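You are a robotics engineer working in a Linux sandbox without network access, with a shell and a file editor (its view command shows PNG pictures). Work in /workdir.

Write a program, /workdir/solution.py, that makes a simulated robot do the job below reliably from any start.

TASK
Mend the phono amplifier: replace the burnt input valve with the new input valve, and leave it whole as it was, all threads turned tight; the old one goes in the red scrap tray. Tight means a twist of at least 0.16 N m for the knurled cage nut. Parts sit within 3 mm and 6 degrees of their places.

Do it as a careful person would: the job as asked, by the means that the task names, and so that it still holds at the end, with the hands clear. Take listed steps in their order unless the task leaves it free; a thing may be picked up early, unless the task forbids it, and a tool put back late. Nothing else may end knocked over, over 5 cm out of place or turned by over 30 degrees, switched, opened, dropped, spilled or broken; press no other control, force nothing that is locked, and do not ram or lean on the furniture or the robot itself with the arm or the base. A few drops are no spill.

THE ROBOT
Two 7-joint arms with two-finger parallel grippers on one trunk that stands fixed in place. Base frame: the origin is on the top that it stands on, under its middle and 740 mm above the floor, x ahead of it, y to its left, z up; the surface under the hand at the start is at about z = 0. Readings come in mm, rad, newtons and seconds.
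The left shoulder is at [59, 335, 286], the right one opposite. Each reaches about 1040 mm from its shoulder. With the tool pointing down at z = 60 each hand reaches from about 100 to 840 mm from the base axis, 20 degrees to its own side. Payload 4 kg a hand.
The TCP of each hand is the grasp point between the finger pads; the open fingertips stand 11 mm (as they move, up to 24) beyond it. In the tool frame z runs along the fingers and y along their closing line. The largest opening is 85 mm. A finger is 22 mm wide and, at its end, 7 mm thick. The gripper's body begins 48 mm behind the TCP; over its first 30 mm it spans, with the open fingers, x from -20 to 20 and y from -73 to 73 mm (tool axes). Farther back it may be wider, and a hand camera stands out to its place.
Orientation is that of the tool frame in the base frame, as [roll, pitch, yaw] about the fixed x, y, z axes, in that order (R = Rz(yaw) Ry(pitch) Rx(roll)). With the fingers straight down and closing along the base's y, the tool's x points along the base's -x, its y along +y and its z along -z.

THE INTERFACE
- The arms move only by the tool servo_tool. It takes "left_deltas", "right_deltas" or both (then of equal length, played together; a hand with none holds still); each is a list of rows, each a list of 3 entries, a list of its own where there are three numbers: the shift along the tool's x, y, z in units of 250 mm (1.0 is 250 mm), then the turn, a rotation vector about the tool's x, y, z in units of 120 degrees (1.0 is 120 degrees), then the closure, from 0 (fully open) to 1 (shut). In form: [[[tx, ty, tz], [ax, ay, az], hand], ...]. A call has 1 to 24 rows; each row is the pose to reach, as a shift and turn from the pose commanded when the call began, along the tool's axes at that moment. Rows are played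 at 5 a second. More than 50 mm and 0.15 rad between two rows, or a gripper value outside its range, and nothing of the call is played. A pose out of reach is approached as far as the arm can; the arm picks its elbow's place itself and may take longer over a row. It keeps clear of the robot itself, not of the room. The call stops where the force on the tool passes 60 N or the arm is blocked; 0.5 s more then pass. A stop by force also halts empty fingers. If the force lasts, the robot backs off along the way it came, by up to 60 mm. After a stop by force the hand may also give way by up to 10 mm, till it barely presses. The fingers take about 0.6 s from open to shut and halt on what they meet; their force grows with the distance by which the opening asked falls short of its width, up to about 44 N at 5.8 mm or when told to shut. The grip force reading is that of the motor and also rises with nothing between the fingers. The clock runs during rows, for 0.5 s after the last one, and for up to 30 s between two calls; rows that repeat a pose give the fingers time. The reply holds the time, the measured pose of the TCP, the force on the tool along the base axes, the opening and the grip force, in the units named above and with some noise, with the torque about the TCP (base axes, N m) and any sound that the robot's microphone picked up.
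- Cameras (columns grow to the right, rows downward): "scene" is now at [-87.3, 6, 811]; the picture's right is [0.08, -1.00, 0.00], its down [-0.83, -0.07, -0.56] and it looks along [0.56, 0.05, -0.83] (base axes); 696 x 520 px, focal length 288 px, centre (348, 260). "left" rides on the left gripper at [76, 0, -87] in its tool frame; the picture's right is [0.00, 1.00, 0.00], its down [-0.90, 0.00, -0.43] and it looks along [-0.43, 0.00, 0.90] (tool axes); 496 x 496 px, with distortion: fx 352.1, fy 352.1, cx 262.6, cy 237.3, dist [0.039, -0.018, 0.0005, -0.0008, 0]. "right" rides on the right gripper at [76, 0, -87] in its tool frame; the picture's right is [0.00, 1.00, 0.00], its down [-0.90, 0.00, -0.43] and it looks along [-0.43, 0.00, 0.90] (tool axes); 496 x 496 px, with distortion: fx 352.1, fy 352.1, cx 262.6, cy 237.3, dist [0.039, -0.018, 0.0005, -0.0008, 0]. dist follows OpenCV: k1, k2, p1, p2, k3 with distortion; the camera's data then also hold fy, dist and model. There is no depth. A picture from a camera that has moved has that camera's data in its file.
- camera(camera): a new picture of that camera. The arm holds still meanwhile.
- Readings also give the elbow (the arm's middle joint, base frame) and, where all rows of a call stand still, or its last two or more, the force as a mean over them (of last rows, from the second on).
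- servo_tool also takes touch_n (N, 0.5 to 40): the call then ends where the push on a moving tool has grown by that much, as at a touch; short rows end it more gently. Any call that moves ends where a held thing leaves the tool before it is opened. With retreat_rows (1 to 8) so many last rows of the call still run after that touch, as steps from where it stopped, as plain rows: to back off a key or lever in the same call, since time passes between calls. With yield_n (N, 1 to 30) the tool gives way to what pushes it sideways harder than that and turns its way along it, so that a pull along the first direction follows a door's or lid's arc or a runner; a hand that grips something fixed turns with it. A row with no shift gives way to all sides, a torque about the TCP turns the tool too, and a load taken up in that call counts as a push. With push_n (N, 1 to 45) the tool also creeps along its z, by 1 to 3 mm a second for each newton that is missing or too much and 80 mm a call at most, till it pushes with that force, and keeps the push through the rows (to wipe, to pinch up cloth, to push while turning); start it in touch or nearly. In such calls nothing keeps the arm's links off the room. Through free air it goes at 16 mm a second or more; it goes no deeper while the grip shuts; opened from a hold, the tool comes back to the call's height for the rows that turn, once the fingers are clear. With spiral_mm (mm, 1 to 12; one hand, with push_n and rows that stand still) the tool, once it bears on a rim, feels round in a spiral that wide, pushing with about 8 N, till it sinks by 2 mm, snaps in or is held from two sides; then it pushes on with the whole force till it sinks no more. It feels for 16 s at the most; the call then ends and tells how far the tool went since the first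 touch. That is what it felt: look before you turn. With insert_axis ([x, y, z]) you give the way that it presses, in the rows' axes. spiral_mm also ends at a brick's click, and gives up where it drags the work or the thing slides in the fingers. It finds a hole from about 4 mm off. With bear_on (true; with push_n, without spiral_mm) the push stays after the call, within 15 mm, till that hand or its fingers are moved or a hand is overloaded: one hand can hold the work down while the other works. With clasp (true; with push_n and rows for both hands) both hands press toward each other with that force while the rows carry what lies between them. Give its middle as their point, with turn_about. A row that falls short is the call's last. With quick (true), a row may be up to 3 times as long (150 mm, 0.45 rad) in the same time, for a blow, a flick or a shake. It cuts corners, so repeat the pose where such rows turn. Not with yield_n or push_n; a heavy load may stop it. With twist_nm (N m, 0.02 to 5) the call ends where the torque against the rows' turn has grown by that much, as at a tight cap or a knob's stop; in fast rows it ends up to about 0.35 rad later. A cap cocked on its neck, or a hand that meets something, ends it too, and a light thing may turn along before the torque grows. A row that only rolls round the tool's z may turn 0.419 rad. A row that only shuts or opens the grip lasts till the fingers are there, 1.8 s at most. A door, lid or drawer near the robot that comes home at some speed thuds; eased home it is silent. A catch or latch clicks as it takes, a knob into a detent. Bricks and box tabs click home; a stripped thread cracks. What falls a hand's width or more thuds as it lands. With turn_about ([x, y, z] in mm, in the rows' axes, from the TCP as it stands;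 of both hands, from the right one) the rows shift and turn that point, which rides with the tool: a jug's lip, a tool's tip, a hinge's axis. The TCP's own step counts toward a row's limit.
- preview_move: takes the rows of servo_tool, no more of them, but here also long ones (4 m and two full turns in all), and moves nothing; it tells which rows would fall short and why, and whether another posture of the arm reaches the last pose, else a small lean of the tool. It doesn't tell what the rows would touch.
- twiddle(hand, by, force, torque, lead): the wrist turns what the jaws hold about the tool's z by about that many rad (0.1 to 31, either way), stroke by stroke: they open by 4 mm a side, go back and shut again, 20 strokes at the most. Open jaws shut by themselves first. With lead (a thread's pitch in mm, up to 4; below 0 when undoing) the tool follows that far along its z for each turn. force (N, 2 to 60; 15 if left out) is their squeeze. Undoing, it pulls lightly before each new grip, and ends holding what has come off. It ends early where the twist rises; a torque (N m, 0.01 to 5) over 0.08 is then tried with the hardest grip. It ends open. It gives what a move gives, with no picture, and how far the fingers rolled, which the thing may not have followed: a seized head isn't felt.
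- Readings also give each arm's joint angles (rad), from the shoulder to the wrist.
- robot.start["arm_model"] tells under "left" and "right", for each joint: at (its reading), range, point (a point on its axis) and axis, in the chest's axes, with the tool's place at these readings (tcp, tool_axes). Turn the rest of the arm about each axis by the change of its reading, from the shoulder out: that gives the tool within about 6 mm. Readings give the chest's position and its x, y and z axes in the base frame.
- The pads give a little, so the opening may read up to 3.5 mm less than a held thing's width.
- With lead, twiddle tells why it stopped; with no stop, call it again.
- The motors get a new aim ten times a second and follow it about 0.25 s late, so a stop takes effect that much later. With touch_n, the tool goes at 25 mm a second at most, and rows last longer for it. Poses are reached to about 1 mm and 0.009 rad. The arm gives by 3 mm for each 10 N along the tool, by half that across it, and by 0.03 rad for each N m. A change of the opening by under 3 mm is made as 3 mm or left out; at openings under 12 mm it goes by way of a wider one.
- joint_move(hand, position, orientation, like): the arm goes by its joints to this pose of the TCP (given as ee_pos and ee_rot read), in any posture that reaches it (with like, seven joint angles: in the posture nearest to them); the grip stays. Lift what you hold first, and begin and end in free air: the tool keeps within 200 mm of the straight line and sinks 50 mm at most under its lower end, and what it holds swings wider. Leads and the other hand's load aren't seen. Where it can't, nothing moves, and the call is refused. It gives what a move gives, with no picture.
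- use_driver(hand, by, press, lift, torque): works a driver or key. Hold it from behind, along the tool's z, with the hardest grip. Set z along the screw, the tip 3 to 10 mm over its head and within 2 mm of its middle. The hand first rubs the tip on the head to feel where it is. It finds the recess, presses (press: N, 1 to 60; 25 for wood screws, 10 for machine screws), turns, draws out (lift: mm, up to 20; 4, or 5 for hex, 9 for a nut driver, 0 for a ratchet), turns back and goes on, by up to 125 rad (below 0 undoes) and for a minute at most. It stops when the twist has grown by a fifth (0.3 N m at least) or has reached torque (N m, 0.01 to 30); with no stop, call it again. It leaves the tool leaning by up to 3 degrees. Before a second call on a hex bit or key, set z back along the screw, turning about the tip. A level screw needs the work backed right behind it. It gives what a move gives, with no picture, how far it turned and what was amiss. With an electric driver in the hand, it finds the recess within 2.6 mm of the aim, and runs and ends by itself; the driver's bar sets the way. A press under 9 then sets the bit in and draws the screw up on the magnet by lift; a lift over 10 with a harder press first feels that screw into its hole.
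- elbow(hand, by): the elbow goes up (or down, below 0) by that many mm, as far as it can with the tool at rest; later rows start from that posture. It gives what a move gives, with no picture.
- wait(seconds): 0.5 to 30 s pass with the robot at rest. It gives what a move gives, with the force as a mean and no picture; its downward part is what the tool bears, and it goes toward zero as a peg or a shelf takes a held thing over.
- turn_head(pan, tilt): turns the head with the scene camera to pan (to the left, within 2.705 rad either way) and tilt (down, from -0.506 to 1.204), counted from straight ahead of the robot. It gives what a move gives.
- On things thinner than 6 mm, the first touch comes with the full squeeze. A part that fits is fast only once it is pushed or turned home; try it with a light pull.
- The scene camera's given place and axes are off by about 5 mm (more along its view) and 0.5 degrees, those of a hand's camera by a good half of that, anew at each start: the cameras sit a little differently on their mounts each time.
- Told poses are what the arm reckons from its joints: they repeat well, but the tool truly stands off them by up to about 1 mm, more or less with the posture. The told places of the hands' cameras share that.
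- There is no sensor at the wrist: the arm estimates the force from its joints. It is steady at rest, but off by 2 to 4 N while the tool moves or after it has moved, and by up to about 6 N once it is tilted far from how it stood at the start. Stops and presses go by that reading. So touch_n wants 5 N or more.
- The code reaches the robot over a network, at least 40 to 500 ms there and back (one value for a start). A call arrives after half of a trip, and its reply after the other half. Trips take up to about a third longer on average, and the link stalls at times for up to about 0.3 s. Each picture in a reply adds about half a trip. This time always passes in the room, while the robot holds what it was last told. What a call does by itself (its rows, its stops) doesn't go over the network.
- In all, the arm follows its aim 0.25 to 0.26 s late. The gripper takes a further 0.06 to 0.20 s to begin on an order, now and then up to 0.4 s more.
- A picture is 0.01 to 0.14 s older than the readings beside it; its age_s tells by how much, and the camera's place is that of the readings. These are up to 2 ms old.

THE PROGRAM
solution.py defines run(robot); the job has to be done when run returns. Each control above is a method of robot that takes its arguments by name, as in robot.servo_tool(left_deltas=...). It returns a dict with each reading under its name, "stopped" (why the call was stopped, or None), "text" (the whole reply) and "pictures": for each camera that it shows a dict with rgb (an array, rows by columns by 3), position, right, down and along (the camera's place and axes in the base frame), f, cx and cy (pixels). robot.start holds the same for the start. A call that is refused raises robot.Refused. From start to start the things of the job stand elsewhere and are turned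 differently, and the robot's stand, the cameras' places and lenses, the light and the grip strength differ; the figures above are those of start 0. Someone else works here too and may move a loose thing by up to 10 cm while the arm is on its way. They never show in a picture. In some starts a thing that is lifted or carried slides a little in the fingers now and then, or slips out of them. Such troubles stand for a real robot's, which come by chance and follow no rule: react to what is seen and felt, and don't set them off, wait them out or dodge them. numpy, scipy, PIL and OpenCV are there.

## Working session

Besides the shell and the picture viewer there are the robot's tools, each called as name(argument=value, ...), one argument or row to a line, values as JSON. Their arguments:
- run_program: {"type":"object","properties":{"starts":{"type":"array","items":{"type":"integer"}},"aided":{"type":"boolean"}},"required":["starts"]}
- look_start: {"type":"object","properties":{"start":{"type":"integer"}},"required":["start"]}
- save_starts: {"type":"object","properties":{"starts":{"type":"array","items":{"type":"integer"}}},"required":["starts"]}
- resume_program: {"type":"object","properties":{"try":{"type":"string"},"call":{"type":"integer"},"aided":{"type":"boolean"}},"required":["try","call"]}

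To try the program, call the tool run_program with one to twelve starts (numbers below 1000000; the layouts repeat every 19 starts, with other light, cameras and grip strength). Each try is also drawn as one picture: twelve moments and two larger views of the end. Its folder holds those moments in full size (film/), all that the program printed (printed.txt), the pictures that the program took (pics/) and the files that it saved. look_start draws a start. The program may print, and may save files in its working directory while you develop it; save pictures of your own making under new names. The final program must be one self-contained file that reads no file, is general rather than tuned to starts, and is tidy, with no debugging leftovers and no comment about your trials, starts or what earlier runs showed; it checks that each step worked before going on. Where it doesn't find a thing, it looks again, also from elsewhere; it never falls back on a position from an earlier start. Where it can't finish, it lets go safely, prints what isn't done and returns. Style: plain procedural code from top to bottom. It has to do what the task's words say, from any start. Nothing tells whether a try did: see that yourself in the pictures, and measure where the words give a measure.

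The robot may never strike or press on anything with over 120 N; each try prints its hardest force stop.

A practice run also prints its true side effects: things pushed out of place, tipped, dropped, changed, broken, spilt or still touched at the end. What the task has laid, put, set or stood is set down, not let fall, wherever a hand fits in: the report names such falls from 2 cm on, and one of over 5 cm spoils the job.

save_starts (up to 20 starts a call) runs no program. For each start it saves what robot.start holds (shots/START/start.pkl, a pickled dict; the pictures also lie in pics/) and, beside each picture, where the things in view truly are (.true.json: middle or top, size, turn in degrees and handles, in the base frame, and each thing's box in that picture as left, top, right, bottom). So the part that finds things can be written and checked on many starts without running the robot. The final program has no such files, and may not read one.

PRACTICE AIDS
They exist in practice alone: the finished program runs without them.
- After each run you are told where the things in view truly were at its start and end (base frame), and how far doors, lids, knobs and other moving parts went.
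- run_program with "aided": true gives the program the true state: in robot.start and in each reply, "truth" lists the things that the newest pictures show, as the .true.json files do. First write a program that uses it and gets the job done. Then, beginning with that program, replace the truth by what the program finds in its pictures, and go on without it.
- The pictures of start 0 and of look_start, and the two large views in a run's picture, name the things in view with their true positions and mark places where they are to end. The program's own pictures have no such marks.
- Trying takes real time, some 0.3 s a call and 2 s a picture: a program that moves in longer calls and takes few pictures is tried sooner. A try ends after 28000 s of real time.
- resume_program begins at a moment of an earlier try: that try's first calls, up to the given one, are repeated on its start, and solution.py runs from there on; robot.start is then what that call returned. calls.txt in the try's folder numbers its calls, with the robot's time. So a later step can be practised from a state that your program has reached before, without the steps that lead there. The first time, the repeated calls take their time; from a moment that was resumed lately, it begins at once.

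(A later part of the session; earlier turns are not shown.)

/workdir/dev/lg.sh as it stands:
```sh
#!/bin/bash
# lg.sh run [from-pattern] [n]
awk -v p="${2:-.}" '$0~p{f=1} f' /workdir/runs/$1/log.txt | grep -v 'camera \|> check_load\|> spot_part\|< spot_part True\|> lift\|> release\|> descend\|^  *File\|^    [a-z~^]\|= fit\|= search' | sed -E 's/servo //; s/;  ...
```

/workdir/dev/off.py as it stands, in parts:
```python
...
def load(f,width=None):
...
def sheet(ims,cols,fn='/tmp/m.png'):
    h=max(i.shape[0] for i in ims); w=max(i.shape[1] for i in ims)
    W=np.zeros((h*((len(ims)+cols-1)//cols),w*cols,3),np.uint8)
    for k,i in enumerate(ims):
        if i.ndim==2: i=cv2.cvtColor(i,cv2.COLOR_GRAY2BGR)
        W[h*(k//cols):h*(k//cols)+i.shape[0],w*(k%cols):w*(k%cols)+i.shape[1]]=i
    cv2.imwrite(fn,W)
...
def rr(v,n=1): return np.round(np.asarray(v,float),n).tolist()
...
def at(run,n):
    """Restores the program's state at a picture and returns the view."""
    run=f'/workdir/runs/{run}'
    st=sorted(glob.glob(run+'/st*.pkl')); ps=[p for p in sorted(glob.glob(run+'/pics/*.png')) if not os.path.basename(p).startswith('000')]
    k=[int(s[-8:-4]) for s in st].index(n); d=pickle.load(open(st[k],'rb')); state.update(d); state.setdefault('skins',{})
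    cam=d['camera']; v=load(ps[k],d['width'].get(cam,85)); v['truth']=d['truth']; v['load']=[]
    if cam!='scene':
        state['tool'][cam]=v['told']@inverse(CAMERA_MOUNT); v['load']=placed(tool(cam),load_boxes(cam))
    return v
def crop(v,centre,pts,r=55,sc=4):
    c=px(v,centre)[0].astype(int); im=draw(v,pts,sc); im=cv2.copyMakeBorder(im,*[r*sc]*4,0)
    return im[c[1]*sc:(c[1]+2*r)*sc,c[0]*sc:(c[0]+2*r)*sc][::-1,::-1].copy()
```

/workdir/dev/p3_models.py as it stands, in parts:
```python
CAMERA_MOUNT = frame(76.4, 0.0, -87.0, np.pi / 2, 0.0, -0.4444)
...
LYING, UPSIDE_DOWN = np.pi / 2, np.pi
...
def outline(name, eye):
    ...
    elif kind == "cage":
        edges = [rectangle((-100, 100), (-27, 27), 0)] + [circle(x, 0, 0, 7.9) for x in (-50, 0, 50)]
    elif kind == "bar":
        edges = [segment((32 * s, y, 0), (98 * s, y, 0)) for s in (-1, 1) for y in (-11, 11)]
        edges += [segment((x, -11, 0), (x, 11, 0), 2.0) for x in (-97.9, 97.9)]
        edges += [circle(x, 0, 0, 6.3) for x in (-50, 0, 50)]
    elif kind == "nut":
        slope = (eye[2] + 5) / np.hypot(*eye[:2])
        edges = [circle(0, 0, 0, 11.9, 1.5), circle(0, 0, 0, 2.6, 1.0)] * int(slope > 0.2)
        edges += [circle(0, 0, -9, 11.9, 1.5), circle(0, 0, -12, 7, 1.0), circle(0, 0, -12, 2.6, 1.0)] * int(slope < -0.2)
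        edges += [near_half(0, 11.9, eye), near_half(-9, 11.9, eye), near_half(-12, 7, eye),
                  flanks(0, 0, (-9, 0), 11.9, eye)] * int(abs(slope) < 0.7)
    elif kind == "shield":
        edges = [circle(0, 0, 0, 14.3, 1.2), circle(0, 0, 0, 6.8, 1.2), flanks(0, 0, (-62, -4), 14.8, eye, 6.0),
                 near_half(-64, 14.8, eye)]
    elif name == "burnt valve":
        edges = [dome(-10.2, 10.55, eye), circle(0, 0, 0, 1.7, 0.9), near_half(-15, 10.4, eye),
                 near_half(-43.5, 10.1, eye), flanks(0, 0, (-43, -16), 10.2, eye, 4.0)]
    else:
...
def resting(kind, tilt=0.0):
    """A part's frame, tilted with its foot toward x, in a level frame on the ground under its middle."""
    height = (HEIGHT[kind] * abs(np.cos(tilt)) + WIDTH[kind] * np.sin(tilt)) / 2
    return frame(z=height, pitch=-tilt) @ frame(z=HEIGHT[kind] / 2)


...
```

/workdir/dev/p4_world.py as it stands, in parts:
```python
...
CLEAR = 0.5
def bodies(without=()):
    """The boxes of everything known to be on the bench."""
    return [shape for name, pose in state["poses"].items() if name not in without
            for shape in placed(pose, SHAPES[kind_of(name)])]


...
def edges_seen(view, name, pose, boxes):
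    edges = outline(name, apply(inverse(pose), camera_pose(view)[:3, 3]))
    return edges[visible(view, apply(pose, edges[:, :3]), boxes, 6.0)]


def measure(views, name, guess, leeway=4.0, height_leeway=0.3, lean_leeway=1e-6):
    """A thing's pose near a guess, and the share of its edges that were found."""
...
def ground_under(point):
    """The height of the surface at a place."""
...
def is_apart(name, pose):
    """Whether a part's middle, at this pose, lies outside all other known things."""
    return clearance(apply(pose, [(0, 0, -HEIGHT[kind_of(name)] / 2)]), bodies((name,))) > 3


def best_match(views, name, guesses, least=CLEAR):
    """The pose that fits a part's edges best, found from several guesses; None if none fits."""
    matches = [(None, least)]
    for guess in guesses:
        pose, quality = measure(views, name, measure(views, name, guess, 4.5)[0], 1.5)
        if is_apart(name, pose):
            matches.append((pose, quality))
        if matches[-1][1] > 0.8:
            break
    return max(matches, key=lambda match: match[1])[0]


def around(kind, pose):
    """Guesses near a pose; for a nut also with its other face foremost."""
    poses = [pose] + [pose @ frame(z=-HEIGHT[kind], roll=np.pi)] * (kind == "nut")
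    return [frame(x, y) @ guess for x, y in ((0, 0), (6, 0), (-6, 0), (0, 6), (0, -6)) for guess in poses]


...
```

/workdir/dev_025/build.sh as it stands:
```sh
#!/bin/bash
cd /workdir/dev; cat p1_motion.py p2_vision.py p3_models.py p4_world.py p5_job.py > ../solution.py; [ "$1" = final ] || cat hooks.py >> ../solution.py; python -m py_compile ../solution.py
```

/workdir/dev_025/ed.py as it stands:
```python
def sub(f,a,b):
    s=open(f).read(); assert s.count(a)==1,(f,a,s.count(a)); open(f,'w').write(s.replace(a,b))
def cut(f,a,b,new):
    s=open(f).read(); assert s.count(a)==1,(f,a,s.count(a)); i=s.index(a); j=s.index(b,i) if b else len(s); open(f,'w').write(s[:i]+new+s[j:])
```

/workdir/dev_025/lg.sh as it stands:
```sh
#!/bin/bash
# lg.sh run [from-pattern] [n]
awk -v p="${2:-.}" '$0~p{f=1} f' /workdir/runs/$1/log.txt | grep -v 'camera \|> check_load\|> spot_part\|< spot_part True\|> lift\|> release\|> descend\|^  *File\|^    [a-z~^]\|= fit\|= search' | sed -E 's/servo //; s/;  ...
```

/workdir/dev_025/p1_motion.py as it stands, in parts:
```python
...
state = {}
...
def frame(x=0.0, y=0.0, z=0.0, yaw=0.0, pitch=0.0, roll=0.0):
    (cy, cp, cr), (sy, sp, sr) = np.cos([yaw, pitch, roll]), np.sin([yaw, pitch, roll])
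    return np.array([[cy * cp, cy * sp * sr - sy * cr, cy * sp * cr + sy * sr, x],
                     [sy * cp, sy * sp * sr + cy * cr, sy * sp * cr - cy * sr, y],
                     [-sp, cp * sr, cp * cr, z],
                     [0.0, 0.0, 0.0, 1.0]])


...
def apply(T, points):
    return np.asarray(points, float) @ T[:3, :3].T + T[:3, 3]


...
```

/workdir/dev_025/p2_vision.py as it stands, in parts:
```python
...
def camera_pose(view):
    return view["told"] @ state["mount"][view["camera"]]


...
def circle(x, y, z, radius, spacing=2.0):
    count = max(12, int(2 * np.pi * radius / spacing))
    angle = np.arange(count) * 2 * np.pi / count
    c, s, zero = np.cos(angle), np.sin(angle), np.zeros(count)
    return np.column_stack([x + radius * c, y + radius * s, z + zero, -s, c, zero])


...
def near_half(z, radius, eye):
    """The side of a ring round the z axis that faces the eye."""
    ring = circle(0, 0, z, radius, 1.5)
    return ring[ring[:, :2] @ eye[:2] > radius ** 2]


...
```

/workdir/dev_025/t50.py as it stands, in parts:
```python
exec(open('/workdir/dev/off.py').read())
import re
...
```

```bash
cd /workdir/runs; for r in 026_*; do echo "== $r"; grep -h "@@\|Traceback\|Error" $r/log.txt | sed 's/\.0//g; s/, /,/g' | cut -c1-220; done
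```

```text
== 026_start38
@@ drop second nut f00 [([-82,-87,134],[-86,-0],0),([126,-21,17],[132,-4],0)]
@@ result True attempts 0 t90 [([427,-148,134],0),([700,119,17],0)] [700.2,118,23.4][164,0,0]
@@ drop second nut f0.68 [([-81,-87,134],[-86,0],0),([123,19,17],[142,35],0)]
@@ result True attempts 0 t38 [([427,-148,134],0),([501,70,17],0)] [500.4,68.8,23.2][81.1,0,0]
@@ drop second nut f0.76 [([-81,-87,134],[-86,0],0),([127,29,17],[149,43],0)]
@@ result True attempts 0 t42 [([427,-148,134],0),([497,80,17],0)] [496.8,79.4,23.2][-53.9,-0,-0]
@@ drop second nut f0.66 [([-81,-87,134],[-86,0],0),([102,35,17],[127,57],180)]
@@ trouble the fingers didn't get round the second nut
@@ trouble the second nut has moved
@@ trouble the fingers didn't get round the second nut
@@ result False attempts 3 t136 [([427,-148,134],0),([475,67,17],180)] [475.3,66.1,10.3][171.2,-0,180]
== 026_start41
@@ drop first nut f0.67 [([-254,72,17],[-203,87],0),([36,-20,134],[88,-0],0)]
@@ result True attempts 0 t43 [([457,-167,17],0),([549,123,134],0)] [456.4,-166.4,23.4][108.8,-0,-0]
@@ drop first nut f00 [([-105,-9,134],[-53,8],180),([36,-20,134],[88,-0],0)]
@@ trouble the first nut has moved
@@ result True attempts 1 t88 [([432,-192,17],180),([549,123,134],0)] [431.8,-193.3,23][-90,-0,0]
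@@ trouble the first nut has moved
@@ trouble no hand can get at the first nut
@@ trouble no hand can get at the first nut
@@ trouble no hand can get at the first nut
@@ trouble no hand can get at the first nut
@@ nopick
== 026_start42
@@ drop first nut f0.41 [([-236,-43,17],[-156,27],180),([-13,60,134],[89,1],0)]
@@ result True attempts 0 t55 [([609,-154,17],180),([379,-67,134],0)] [609.9,-154.1,22.9][108.6,0,-0]
@@ drop first nut f0.51 [([-255,39,17],[-130,107],0),([-12,60,134],[89,1],0)]
@@ result True attempts 0 t49 [([564,-225,17],0),([379,-67,134],0)] [564.4,-224.9,23.3][-50.7,-0,-0]
@@ drop first nut f0.35 [([-202,-87,22],[-150,-28],90),([-13,60,134],[89,1],0)]
@@ trouble the first nut isn't to be seen
@@ trouble the first nut isn't to be seen
@@ trouble the first nut isn't to be seen
@@ result False attempts 3 t373 [([379,-67,134],0)] None
@@ drop second nut f00 [([-12,59,139],[87,1],0)]
@@ trouble the second nut doesn't come off
@@ trouble the second nut doesn't come off
@@ trouble the second nut doesn't come off
@@ result False attempts 3 t958 [([378,-68,139],0)] [378.9,-66.7,145.1][165.6,0,0]
== 026_start47
@@ drop first nut f00 [([-260,63,17],[-222,58],0),([16,-91,134],[89,0],0)]
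@@ result True attempts 0 t40 [([466,-203,17],0),([612,78,134],0)] [465.9,-203.8,23.3][108.9,-0,-0]
@@ drop first nut f05 [([-204,1,17],[-150,18],180),([16,-92,134],[89,-0],0)]
@@ result True attempts 0 t39 [([525,-145,17],180),([612,78,134],0)] [524.7,-146.2,22.7][132.9,0,-0]
@@ trouble the first nut has moved
@@ trouble no hand can get at the first nut
@@ trouble no hand can get at the first nut
@@ trouble no hand can get at the first nut
@@ trouble no hand can get at the first nut
@@ nopick
== 026_start48
@@ drop first nut f0.85 [([-174,74,17],[-68,143],0),([22,-6,134],[89,1],0)]
@@ result True attempts 0 t44 [([438,-163,17],0),([352,30,134],0)] [438.8,-161.8,23.5][108.9,-0,-0]
@@ drop first nut f00 [([-197,-85,19],[-144,1],21),([22,-6,134],[88,1],0)]
@@ trouble the first nut isn't where it was
@@ trouble the first nut isn't where it was
@@ trouble the first nut isn't where it was
@@ result False attempts 3 t179 [([565,-64,19],21),([352,30,134],0)] None
@@ drop second nut f00 [([-197,-85,19],[-145,1],21),([22,-6,139],[88,1],0)]
@@ trouble the second nut doesn't come off
@@ trouble the second nut has left the fingers
@@ result True attempts 2 t597 [([565,-64,19],21),([263,-10,17],0)] [263.2,-9.2,23.2][166.3,0,-0]
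@@ drop second nut f0.84 [([-197,-85,19],[-145,2],21),([33,65,17],[123,62],0)]
@@ result True attempts 0 t77 [([565,-64,19],21),([493,-230,17],0)] [494.1,-229.5,23.1][106.3,-0,-0]
== 026_start55
@@ drop second nut f00 [([-87,-84,134],[-87,-0],0),([109,-35,22],[114,18],90)]
@@ trouble no hand can get at the second nut
@@ trouble no hand can get at the second nut
@@ trouble no hand can get at the second nut
@@ result False attempts 3 t91 [([429,-149,134],0),([529,27,22],90)] [533.2,19.5,22.6][165.6,-90,2]
@@ drop first nut f00 [([-83,-83,139],[-86,1],0),([113,-35,22],[115,18],90)]
@@ trouble the first nut doesn't come off
@@ trouble the first nut doesn't come off
@@ result True attempts 2 t844 [([484,113,17],0),([529,27,22],90)] [484.7,112.4,23.3][106.6,0,-0]
@@ drop first nut f0.55 [([33,-25,59],[41,40],180),([110,-35,22],[115,17],90)]
@@ trouble no hand can get at the first nut
@@ trouble no hand can get at the first nut
@@ trouble no hand can get at the first nut
@@ result False attempts 3 t92 [([469,-21,59],180),([529,27,22],90)] [468.8,-21.7,64][-18.5,-0,-0]
```

```bash
cd /workdir/runs; grep -h "twidd" 026_start42/log.txt | cut -c1-330 | sed -n '2,5p'; grep -h "twidd" 026_start55/log.txt | cut -c1-330 | sed -n '9,12p'; echo; grep -h "twidd" 025_start44/log.txt | cut -c1-330 | sed -n '2,4p'; echo;  grep -h "twidd" 026_start48/log.txt | cut -c1-330 | sed -n '6,9p'; cd ../dev; W=200 ./lg.sh 026_start38 "drop second nut f0.66" 75 | tail -48
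```

```text
  #448 t915 twidd l 0 {'by': -20, 'lead': -0.8, 'force': 30} [378.8, -67.3, 165.2][-30.5, -0.3, -0.1] F [-0.5, 0.2, -0.7] Tz -0.05 w 23.7 g 43.6 q [0.9, -0.6, -3.0] el48 ['fingers rolled: -8.552', 'strokes: 3', 'stopped: it has come off its thread and is still held']
   #488 t1044 twidd l 0 {'by': -20, 'lead': -0.8, 'force': 30} [378.7, -67.3, 159.9][-153.1, -0.4, 0.1] F [-1.0, 0.5, 0.6] Tz -0.07 w 35.5 g 0.0 q [0.5, -0.3, -1.1] el53 ['fingers rolled: -7.435', 'strokes: 9']
   #489 t1119 twidd l 0 {'by': -20, 'lead': -0.8, 'force': 30} [379.0, -67.1, 160.1][-157.0, -0.4, 0.6] F [-1.8, 0.8, 0.0] Tz 0.03 w 35.5 g 0.1 q [0.3, -0.2, -1.1] el55 ['fingers rolled: -7.278', 'strokes: 9']
   #490 t1186 twidd l 0 {'by': -20, 'lead': -0.8, 'force': 30} [378.6, -66.8, 161.0][-30.6, -0.5, -0.6] F [-1.0, 0.3, 0.1] Tz -0.02 w 36.0 g 0.0 q [0.8, -0.5, -3.1] el50 ['fingers rolled: -11.711', 'strokes: 6']
   #263 t1139 twidd l 0 {'by': -20, 'lead': -0.8, 'force': 30} [428.4, -149.0, 163.7][110.1, 0.2, 0.1] F [-0.6, -1.1, -0.6] Tz 0.11 w 35.2 g 0.1 q [-0.2, 0.2, 0.2] el43 ['fingers rolled: -6.021', 'strokes: 7']
   #264 t1209 twidd l 0 {'by': -20, 'lead': -0.8, 'force': 30} [428.2, -148.4, 164.6][121.3, -0.5, 0.4] F [-0.2, 0.6, -0.4] Tz -0.11 w 33.6 g 0.1 q [-0.2, 0.1, 0.0] el42 ['fingers rolled: -8.465', 'strokes: 7']
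   #290 t1329 twidd l 0 {'by': -20, 'lead': -0.8, 'force': 30} [429.0, -148.9, 159.7][-169.6, -0.1, 0.1] F [0.6, 0.3, -0.2] Tz -0.04 w 35.2 g 0.2 q [0.5, -0.4, -0.8] el41 ['fingers rolled: -8.57', 'strokes: 10', 'stopped: it turns too hard, or the strokes slip, at about 0.65 N m']
   #291 t1370 twidd l 0 {'by': -20, 'lead': -0.8, 'force': 30} [427.7, -148.9, 165.0][-42.6, -0.1, -0.0] F [0.2, -0.8, -1.8] Tz -0.21 w 22.1 g 41.5 q [0.8, -0.6, -2.9] el37 ['fingers rolled: -5.271', 'strokes: 6', 'stopped: it has come off its thread and is still held']

   #182 t470 twidd r 0 {'by': -20, 'lead': -0.8, 'force': 30} [529.0, 0.2, 166.8][36.6, -0.3, -0.0] F [0.7, 0.8, -2.4] Tz -0.24 w 23.8 g 44.7 q [-0.5, 0.4, 2.9] el45 ['fingers rolled: -8.203', 'strokes: 3', 'stopped: it has come off its thread and is still held']
   #212 t558 twidd r 0 {'by': -20, 'lead': -0.8, 'force': 30} [528.9, 0.3, 164.9][50.6, -0.2, -0.0] F [0.1, 0.7, -2.0] Tz -0.2 w 22.0 g 44.6 q [-1.0, 0.8, 2.9] el36 ['fingers rolled: -8.412', 'strokes: 6', 'stopped: it has come off its thread and is still held']
  #421 t955 twidd r 0 {'by': 20, 'lead': 0.8, 'force': 15, 'torque': 0.24} [530.0, 0.5, 154.3][-179.0, -0.2, -0.2] F [0.2, 1.5, -0.2] Tz -0.21 w 36.4 g 0.0 q [-0.4, 0.3, -0.8] el44 ['fingers rolled: 3.334', 'strokes: 3', 'stopped: the twist at the wrist rose to the torque asked for']

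   #318 t986 twidd r 0 {'by': -20, 'lead': -0.8, 'force': 30} [351.9, 29.5, 161.2][-45.6, 0.6, 0.6] F [-0.9, -1.6, -3.3] Tz -0.12 w 35.2 g 0.1 q [-0.7, 0.4, 1.1] el56 ['fingers rolled: -5.899', 'strokes: 10']
   #344 t1087 twidd r 0 {'by': -20, 'lead': -0.8, 'force': 30} [352.3, 29.5, 158.9][-43.7, 0.1, -0.5] F [-2.0, -1.3, -3.5] Tz 0.0 w 33.5 g 0.1 q [-0.7, 0.5, 1.1] el54 ['fingers rolled: -9.564', 'strokes: 8']
   #345 t1157 twidd r 0 {'by': -20, 'lead': -0.8, 'force': 30} [352.1, 29.2, 164.3][-22.4, 0.3, 0.1] F [-0.9, -4.1, -3.3] Tz -0.04 w 23.7 g 50.7 q [-0.8, 0.5, 1.4] el53 ['fingers rolled: -6.615', 'strokes: 9', 'stopped: it has come off its thread and is still held']
   #379 t1223 twidd r 0 {'by': -20, 'lead': -0.8, 'force': 30} [353.1, 30.2, 163.2][78.4, 0.4, 0.1] F [-0.6, -2.0, -2.7] Tz -0.11 w 22.0 g 51.3 q [-1.3, 0.9, 2.8] el38 ['fingers rolled: -5.428', 'strokes: 3', 'stopped: it has come off its thread and is still held']
 = measure second nut ([426.3,-159.2,140.1][62.6,0,0],0.26) 
 = measure second nut ([426.3,-158.9,128][62.6,0,0]^,0.23) 
 = measure second nut ([425.9,-158.9,128][62.6,0,0]^,0.24) 
 = measure second nut ([418.2,-155,140.2][62.6,0,0],0.31) 
 = measure second nut ([418.3,-155.1,140.1][62.6,0,0],0.31) 
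 = measure second nut ([419.7,-153.3,128.1][62.6,0,0]^,0.22) 
 = measure second nut ([419.7,-153.3,128.1][62.6,0,0]^,0.22) 
 = measure second nut ([403.5,-149.8,140.2][62.6,0,0],0.23) 
 = measure second nut ([403.4,-149.7,140.2][62.6,0,0],0.24) 
 = measure second nut ([407.7,-149.4,128][62.6,0,0]^,0.20) 
 = measure second nut ([407.7,-149.3,128.1][62.6,0,0]^,0.20) 
 = measure second nut ([442.7,-153.2,140.2][62.6,0,0],0.16) 
 = measure second nut ([442.5,-153.3,140.2][62.6,0,0],0.15) 
 = measure second nut ([444.6,-154.8,128][62.6,0,0]^,0.15) 
 = measure second nut ([444.5,-154.9,128.1][62.6,0,0]^,0.16) 
 = measure second nut ([426.4,-149.6,140.2][62.6,0,0],0.92) 
 = measure second nut ([426.4,-149.6,140.2][62.6,0,0],0.93) 
 = measure second nut ([431.5,-148,128.2][62.6,0,0]^,0.25) 
 = measure second nut ([431.4,-147.8,128.3][62.6,0,0]^,0.29) 
 = measure second nut ([426.4,-149.6,140.3][62.6,0,0],0.92) 
 = measure second nut ([426.5,-149.6,140.3][62.6,0,0],0.93) 
 = measure second nut ([425,-144.5,128.1][62.6,0,0]^,0.26) 
 = measure second nut ([425.6,-144.4,128.1][62.6,0,0]^,0.26) 
 = measure second nut ([414.7,-141.2,140.2][62.6,0,0],0.19) 
 = measure second nut ([414.8,-141,140.2][62.6,0,0],0.22) 
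 = measure second nut ([411.4,-138.5,128][62.6,0,0]^,0.16) 
 = measure second nut ([411.7,-138,128][62.6,0,0]^,0.18) 
 = measure second nut ([449.8,-145.1,140.2][62.6,0,0],0.19) 
 = measure second nut ([449.8,-145,140.2][62.6,0,0],0.18) 
 = measure second nut ([449,-145.7,128][62.6,0,0]^,0.12) 
 = measure second nut ([449.3,-145.2,128][62.6,0,0]^,0.13) 
 = measure second nut ([433.8,-137.2,140.3][62.6,0,0],0.25) 
 = measure second nut ([433.7,-137.2,140.3][62.6,0,0],0.25) 
 = measure second nut ([439.5,-136.2,128.1][62.6,0,0]^,0.14) 
 = measure second nut ([439.2,-135.8,128.2][62.6,0,0]^,0.16) 
 = measure second nut ([426.5,-128.6,140.3][62.6,0,0],0.14) 
 = measure second nut ([427,-127.9,140.3][62.6,0,0],0.13) 
 = measure second nut ([427,-130.9,128.1][62.6,0,0]^,0.13) 
 = measure second nut ([427.5,-130.9,128.2][62.6,0,0]^,0.14) 
 = measure second nut ([419.1,-127.3,140.2][62.6,0,0],0.16) 
 = measure second nut ([418.9,-127.4,140.2][62.6,0,0],0.16) 
 = measure second nut ([420.7,-128.8,128][62.6,0,0]^,0.11) 
 = measure second nut ([420.9,-128.5,128][62.6,0,0]^,0.11) 
 = measure second nut ([454.7,-131.9,140.2][62.6,0,0],0.12) 
 = measure second nut ([454.3,-132.1,140.2][62.6,0,0],0.15) 
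 = measure second nut ([456.1,-131.8,128][62.6,0,0]^,0.11) 
 = measure second nut ([456.3,-131.7,128][62.6,0,0]^,0.11) 
 = measure second nut ([441.5,-127.6,140.3][62.6,0,0],0.18) 
```

```bash
cd /workdir/dev; sed -i "s/| grep -v 'camera /| grep -v \"\${X:-NOTHING}\" | grep -v 'camera /" lg.sh; X="measure.*nut" W=210 ./lg.sh 026_start38 "drop second nut f0.66" 90 | tail -52; grep -n "twidd" -B12 /workdir/runs/026_start42/log.txt | grep -v "= fit\|measure" | sed -n '14,24p' | cut -c1-220
```

```text
  = choose_grip second nut (left,[-2.2,-3.8,16][-120,17.2,0]^) 
  > pick second nut (left,[-2.2,-3.8,16][-120,17.2,0]^)
   > grasp second nut left [-2.2,-3.8,16][-120,17.2,0]^
    #298 t585 l 1  [426.3,76.8,157.8][-160.3,10.5,13.4] F [0.7,0.3,-1.8] Tz -0.08 w 39.7 g 0.0 q [0,0,-0.9] el71 
    #299 t590 joint l 0  [457.2,79.1,157.7][125.1,10.1,5.1] F [-0.1,-0.9,0.4] Tz -0.19 w 39.7 g 0.0 q [-0.2,-0.1,0.6] el63 
    #300 t595 joint l 0  [487.7,82,157.9][51.2,17.4,-0.1] F [-1.5,-0.2,-1.1] Tz 0.04 w 39.7 g 0.1 q [-0.2,-0.2,2] el52 
    #301 t596 l 2  [487.8,82.5,90.9][51.3,16.9,0.2] F [-0.6,0.7,1.2] Tz -0.05 w 39.7 g 0.0 q [-0.2,-0.2,2] el47 
     = best_match second nut [474.8,65.5,22.5][171.2,0,0] 
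    #303 t599 l 4 {'touch_n': 9} [477.4,68.5,38.8][51.3,17,0.3] F [0.8,0.3,-1.5] Tz -0.11 w 39.7 g 0.0 q [-0.2,-0.2,2] el42 
     = best_match second nut [475.1,66.2,10.4][-8.8,0,0]^ 
    !! Trouble the fingers didn't get round the second nut
@@ trouble the fingers didn't get round the second nut
> recover
 #305 t600 l 1  [477.8,68.7,39.3][51.3,17,0.2] F [0.8,0.3,-1.5] Tz -0.11 w 39.7 g 0.1 q [-0.2,-0.2,2] el42 
 #306 t602 l 6  [477.4,68.6,79.2][51.3,17,0.2] F [0.3,-0.3,-1] Tz -0.06 w 39.7 g 0.0 q [-0.2,-0.2,2] el46 
 > survey
  #307 t604 l 6  [476.6,70.2,305.3][51.3,17,0] F [1,0.9,-1.1] Tz -0.1 w 85.2 g 0.0 q [-0.2,-0.2,1.8] el61 
  #308 t607 joint l 0  [552.8,101.1,305.1][106.2,6.4,4.8] F [-2,0.4,0.6] Tz 0.0 w 85.2 g 0.0 q [-0.1,-0.1,0.9] el57 
  #309 t611 joint l 0  [627.4,134.5,304.9][160.3,5.6,0.2] F [-1.3,1.5,0.4] Tz -0.09 w 85.2 g 0.1 q [0,0,0] el53 
  #310 t612 l 1  [627.2,134.3,306.1][160.8,5.6,0.2] F [-0.8,1.5,-0.4] Tz -0.06 w 85.2 g 0.1 q [0,0,0] el52 
  #312 t613 joint l 0  [576.2,64.9,305.6][152.7,2.9,-0.4] F [0.6,-0.5,-1.3] Tz -0.06 w 85.2 g 0.1 q [0,0,0] el53 
  #313 t614 joint l 0  [525.4,-4.2,304.5][144.1,0,0] F [-0.3,0.2,0.3] Tz 0.08 w 85.2 g 0.0 q [0,0,0] el52 
  #314 t615 l 1  [525.7,-2.8,303.5][144.2,-0.1,0.1] F [-0.6,-0.8,1.1] Tz -0.04 w 85.2 g 0.1 q [0,0,0] el52 
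  #316 t616 joint l 0  [461.4,-65.7,303.6][135.1,-0.1,0] F [1.9,1.7,-0.8] Tz 0.01 w 85.2 g 0.0 q [0,0,0] el53 
  #317 t617 joint l 0  [396.8,-127.6,304.4][126.5,0,0] F [-0.3,1.9,1.8] Tz 0.03 w 85.2 g 0.0 q [0,0,0] el53 
  #318 t618 l 1  [398.4,-127.5,304][126,0.1,0.1] F [-0.4,1.5,2.1] Tz -0.03 w 85.2 g 0.1 q [0,0,0] el53 
  #320 t620 joint l 0  [321.7,-199.7,303.5][116.4,-0.1,0.2] F [0.3,0.2,-2] Tz -0.18 w 85.2 g 0.1 q [0,0,0] el49 
  #321 t621 joint l 0  [264.2,-252.8,303.6][109.2,0.1,-0.1] F [0.4,0.5,0.9] Tz 0.09 w 85.2 g 0.0 q [0,0,0] el43 
  #322 t622 l 1  [264.5,-252.3,304.4][109.3,0.1,0] F [0.4,0.6,1.1] Tz 0.11 w 85.2 g 0.0 q [0,0,0] el44 
  = measure amp ([466.8,-71.5,-0.3][62.7,0,0],0.93) 
  = measure tray ([604.8,164.7,0][44,0,0],0.96) 
  = measure board ([425.2,-29.1,-1.4][44,0,0],0.61) 
  = measure board ([425.4,-29,-2.4][44,0,0],0.75) 
> remove second nut
 > stand_up second nut
  = choose_grip second nut None 
  = choose_grip second nut (left,[-2.2,3.8,-28.2][-60,17.2,0]) 
  > pick second nut (left,[-2.2,3.8,-28.2][-60,17.2,0])
   > grasp second nut left [-2.2,3.8,-28.2][-60,17.2,0]
    #324 t626 joint l 0  [320.5,-168.9,304.4][94.7,3.1,3] F [0.6,0,-0.2] Tz 0.02 w 85.2 g 0.1 q [-0.1,0,0.4] el55 
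    #325 t628 joint l 0  [376.7,-85.3,304.6][80.8,7.7,4.4] F [0.1,0.5,0.3] Tz -0.16 w 85.2 g 0.0 q [-0.1,-0.1,0.9] el61 
    #326 t630 joint l 0  [432.4,-1.1,304.2][66,12.5,3.3] F [-0.6,0.2,0] Tz 0.02 w 85.2 g 0.1 q [-0.2,-0.2,1.4] el63 
    #327 t632 joint l 0  [488.5,82.8,304.5][51.3,17.1,-0.2] F [-1.5,-0.9,-0.6] Tz 0.04 w 85.2 g 0.2 q [-0.2,-0.2,1.9] el60 
    #328 t634 l 6  [486.8,81.6,90.3][51.4,17.4,0.3] F [1.9,2,0.1] Tz 0.11 w 38.8 g 0.0 q [-0.2,-0.2,2] el47 
     = best_match second nut [474.8,65.2,22.5][171.2,0,0] 
    !! Trouble the second nut has moved
@@ trouble the second nut has moved
> recover
 #330 t635 l 1  [487,81.8,90.8][51.4,17.3,0.2] F [1.8,2.1,0.3] Tz 0.11 w 38.8 g 0.0 q [-0.2,-0.2,2] el47 
 #331 t637 l 6  [486.9,82.4,130.7][51.4,17.3,0.2] F [1.3,-0.4,-1.4] Tz -0.05 w 38.8 g 0.1 q [-0.2,-0.2,2] el50 
 > survey
  #332 t639 l 5  [486.7,82.2,304.9][50.9,17.3,0] F [0.2,-0.3,0.3] Tz -0.06 w 85.2 g 0.0 q [-0.2,-0.2,1.9] el60 
--
8060-  #438 t825 servo l 4 {'touch_n': 9} [378.8, -66.6, 155.1][19.8, 0.1, -0.2] F [-0.6, 0.9, 1.2] Tz 0.17 w 38.7 g 0.1 q [-0.0, 0.0, 1.9] el55 
8061-  #439 t827 servo l 1  [378.9, -66.8, 154.9][19.8, 0.1, -0.3] F [0.8, -0.6, 1.1] Tz 0.11 w 23.7 g 43.5 q [-0.0, 0.0, 1.9] el55 
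8062- < grasp [-0.0, -0.0, 13.9][-145.6, -0.0, 0.0]^
8063- > unscrew second nut left
8064-  #440 t834 servo l 23  [378.5, -67.3, 155.8][19.6, 0.1, -0.4] F [-1.8, 1.1, -0.5] Tz 0.02 w 32.3 g 0.1 q [-1.1, 0.8, 1.3] el40 
8065-  #441 t842 servo l 23  [378.6, -66.9, 156.1][19.7, -0.0, -0.5] F [-0.4, 1.3, -0.4] Tz 0.07 w 32.0 g 0.1 q [-1.1, 0.8, 1.3] el40 
8066-  #442 t849 servo l 23  [378.9, -66.8, 156.1][19.7, 0.1, -0.4] F [-1.3, -0.4, 0.1] Tz 0.03 w 31.7 g 0.0 q [-1.1, 0.8, 1.3] el41 
8067-  #443 t856 servo l 23  [378.9, -67.1, 156.8][19.6, 0.2, -0.4] F [-0.5, 0.4, 0.2] Tz 0.01 w 32.3 g 0.1 q [-1.2, 0.9, 1.2] el36 
8068-  #444 t864 servo l 23  [378.7, -66.8, 157.3][19.4, -0.0, -0.3] F [-0.1, -0.5, 1.0] Tz 0.09 w 32.3 g 0.1 q [-1.2, 0.9, 1.2] el37 
8069-  #445 t872 servo l 23  [378.6, -67.3, 158.2][19.6, -0.0, -0.3] F [-0.2, 0.7, -0.5] Tz -0.02 w 32.0 g 0.2 q [-1.1, 0.8, 1.3] el41 
```

```bash
cd /workdir/dev; cat > /tmp/t73.py <<'E'
exec(open('/workdir/dev/off.py').read())
import re
# collect hand-camera pictures showing a loose nut, with truth
D=[]
for run in sorted(glob.glob('/workdir/runs/026_*')):
    r=run.split('/')[-1]
    for f in sorted(glob.glob(run+'/st*.pkl')):
        d=pickle.load(open(f,'rb'))
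        if d['camera']=='scene' or d['held'] or not d['truth']: continue
        eye=(d['tool'][d['camera']]@CAMERA_MOUNT)[:3,3]
        for t in d['truth']:
            if 'nut' in t['name'] and 'centre' in t and not (t['centre'][2]>130 and t['tilt']==0):
                dist=np.linalg.norm(eye-t['centre'])
                if dist<260: D.append((r,int(f[-8:-4]),t['centre'],t['tilt'],dist))
pickle.dump(D,open('/tmp/nuts.pkl','wb'))
import collections; print(collections.Counter((d[0],d[3]) for d in D))
ims=[]
inv=[d for d in D if d[3]==180]; up=[d for d in D if d[3]==0]
for d in inv[::max(1,len(inv)//24)][:24]+up[::max(1,len(up)//8)][:8]:
    v=at(d[0],d[1]); r=int(20*352/d[4]); im=crop(v,np.array(d[2]),np.zeros((1,3)),r,4); im=cv2.resize(im,(200,200),interpolation=cv2.INTER_AREA)
    cv2.putText(im,'%s %d %d t%d'%(d[0][-2:],d[1],d[4],d[3]),(2,12),0,.45,(0,255,255),1); ims.append(im)
sheet(ims,8)
E
python /tmp/t73.py
```

```text
Counter({('026_start38', 0): 15, ('026_start48', 21): 13, ('026_start42', 90): 12, ('026_start48', 0): 12, ('026_start38', 180): 7, ('026_start41', 180): 6, ('026_start55', 90): 6, ('026_start41', 0): 4, ('026_start42', 180): 4, ('026_start42', 0): 4, ('026_start47', 0): 4, ('026_start47', 180): 3, ('026_start55', 0): 3, ('026_start55', 180): 2})
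```

View /tmp/m.png

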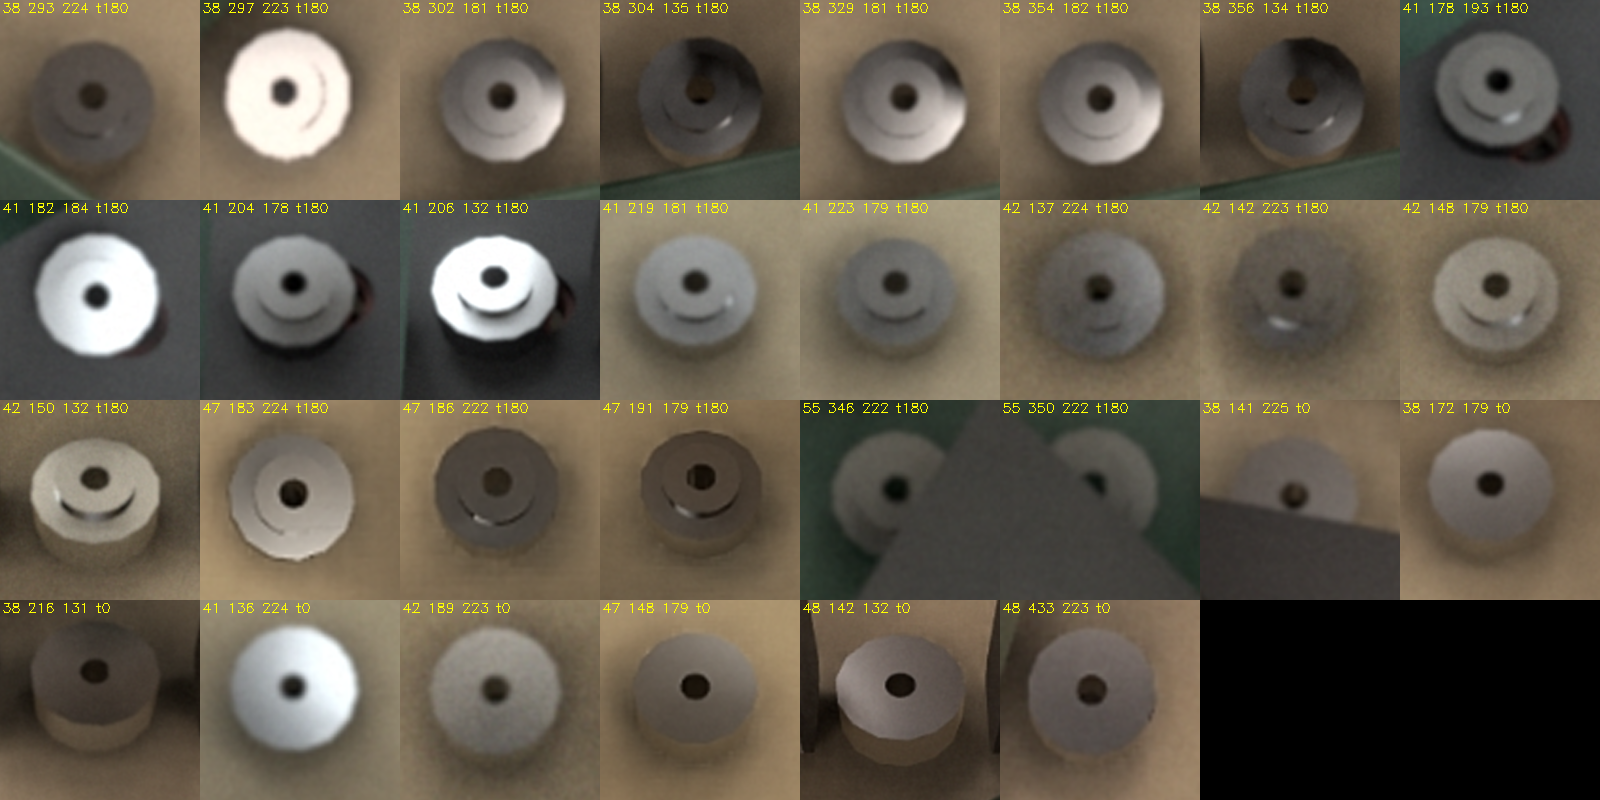

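```bash
cd /workdir/dev; cat > /tmp/e.py <<'E'
from ed import *
cut('p3_models.py','''        edges = [circle(0, 0, 0, 11.9, 1.5), circle(0, 0, 0, 2.6, 1.0)] * int''','''        edges += [near_half(0, 11.9''','''        rim, hole = (0, 0) if slope > 0 else (-9, -12.2)
        edges = [circle(0, 0, rim, 11.9, 1.5), circle(0, 0, hole, 2.6, 0.6)] * int(abs(slope) > 0.2)
''')
cut('p4_world.py','def best_match(','def around','''def best_match(views, name, guesses, least=CLEAR):
    """The pose that fits a part's edges best, from several guesses of which the first is favoured; None if none fits."""
    matches = [(None, least)]
    for guess in guesses:
        pose, quality = measure(views, name, measure(views, name, guess, 4.5)[0], 1.5)
        if is_apart(name, pose):
            matches.append((pose, quality + 0.04 * (guess is guesses[0])))
    return max(matches, key=lambda match: match[1])[0]


''')
E
PYTHONPATH=. python /tmp/e.py; cat > /tmp/t74.py <<'E'
exec(open('/workdir/dev/off.py').read())
D=pickle.load(open('/tmp/nuts.pkl','rb')); out={0:[],180:[]}
for r,n,c,tilt,dist in D:
    if tilt not in (0,180): continue
    v=at(r,n); 
    name=min([k for k in ('first nut','second nut')],key=lambda k:np.linalg.norm(state['poses'][k][:2,3]-c[:2]) if k in state['poses'] else 30)
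    g=ground_under(np.array(c)) if c[2]<100 else 128
    q=[]
    for t in (0,np.pi):
        G=frame(c[0],c[1],g)@resting('nut',t); q.append(measure([v],name,measure([v],name,G,4.5)[0],1.5)[1])
    e=camera_pose(v)[:3,3]-c; ang=np.degrees(np.arctan2(np.hypot(*e[:2]),e[2]))
    out[tilt].append((round(ang),round(q[tilt>0],2),round(q[tilt==0],2)))
for k in out: print(k,' '.join('%d:%.2f/%.2f'%o for o in sorted(out[k])))
E
python /tmp/t74.py
```

```text
0 4:0.93/0.93 4:0.96/0.70 5:0.99/0.73 6:0.99/0.77 8:0.94/0.94 9:0.93/0.92 14:0.85/0.74 14:0.88/0.82 14:0.92/0.82 15:0.82/0.77 15:0.84/0.73 15:0.86/0.75 15:0.87/0.74 15:0.89/0.75 15:0.89/0.82 15:0.91/0.82 15:0.93/0.85 16:0.82/0.66 16:0.88/0.81 16:0.90/0.77 17:0.99/0.73 19:0.87/0.58 24:0.70/0.42 24:0.99/0.73 25:0.76/0.46 25:0.83/0.58 25:0.88/0.60 25:0.92/0.65 25:0.99/0.72 26:0.67/0.48 26:0.83/0.55 26:0.87/0.60 26:0.96/0.57 34:0.71/0.43 34:0.71/0.43 34:0.86/0.34 35:0.99/0.31 35:0.99/0.34 36:0.79/0.45 36:0.88/0.35 36:0.95/0.52 37:0.98/0.47
180 5:0.99/0.90 8:0.93/0.90 8:0.93/0.93 8:0.94/0.94 9:0.94/0.84 12:0.99/0.86 15:0.00/0.00 15:0.71/0.61 15:0.81/0.61 15:0.83/0.69 15:0.89/0.78 15:0.91/0.78 19:0.77/0.36 19:0.81/0.38 23:0.95/0.68 25:0.84/0.57 25:0.92/0.66 25:0.97/0.70 26:0.83/0.39 26:0.91/0.63 35:0.81/0.67 37:0.96/0.65
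```

```bash
cd /workdir/dev; cat > /tmp/t75.py <<'E'
exec(open('/workdir/dev/off.py').read())
D=pickle.load(open('/tmp/nuts.pkl','rb')); ims=[]
sel=[d for d in D if d[3]==90 and '42' in d[0]][:6]+[d for d in D if d[3]==90 and '55' in d[0]][:4]+[d for d in D if d[3]==21][:5]
for r,n,c,tilt,dist in sel:
    v=at(r,n); name='first nut' if '55' not in r else 'second nut'
    R=[]
    for turn in np.arange(0,6.2,0.25):
        g=frame(c[0],c[1],11,turn)@resting('nut',LYING); R.append(measure([v],name,measure([v],name,g,4.5)[0],1.5))
    p,q=max(R,key=lambda x:x[1])
    im=crop(v,np.array(c),apply(p,edges_seen(v,name,p,bodies((name,)))[:,:3]) if tilt==90 and q>0 else np.zeros((1,3)),int(30*352/dist),5); im=cv2.resize(im,(320,320),interpolation=cv2.INTER_AREA)
    cv2.putText(im,'%s %d q%.2f %s'%(r[-2:],n,q,rr(p[:2,2],2)),(2,14),0,.5,(0,255,255),1); ims.append(im)
sheet(ims,5)
E
python /tmp/t75.py; X="measure.*nut\|joint\|servo" W=210 ./lg.sh 026_start42 "drop first nut f0.35" 22 | tail -16
```

```text
  = measure board ([412.9,-16,-1.4][134.6,0,0],0.72) 
  = measure board ([412.9,-16,-2.3][134.6,0,0],0.79) 
 = best_match first nut None cpu3.8
 = likely_places first nut ([614.5,-100.9,23.2],[181.8,-97.7,23.2],[158,-67.8,23.2]) cpu1.9
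 = best_match first nut None 
 = match_standing first nut None 
 > survey 1.20
  = measure amp ([464.4,-88.9,-0.3][165.3,0,0],0.94) 
  = measure tray ([220.1,157.9,0.1][134.6,0,0],0.81) 
  = measure board ([412.9,-16.3,-1.7][134.5,0,0],0.70) 
  = measure board ([413,-16.4,-2.4][134.5,0,0],0.73) 
 = best_match first nut None cpu4.7
 = likely_places first nut ([764.8,-57.4,23.2],[184.6,-100.8,23.2],[381,-300.4,23.2]) cpu2.1
 = best_match first nut None 
 = match_standing first nut None 
 > survey -1.20
```

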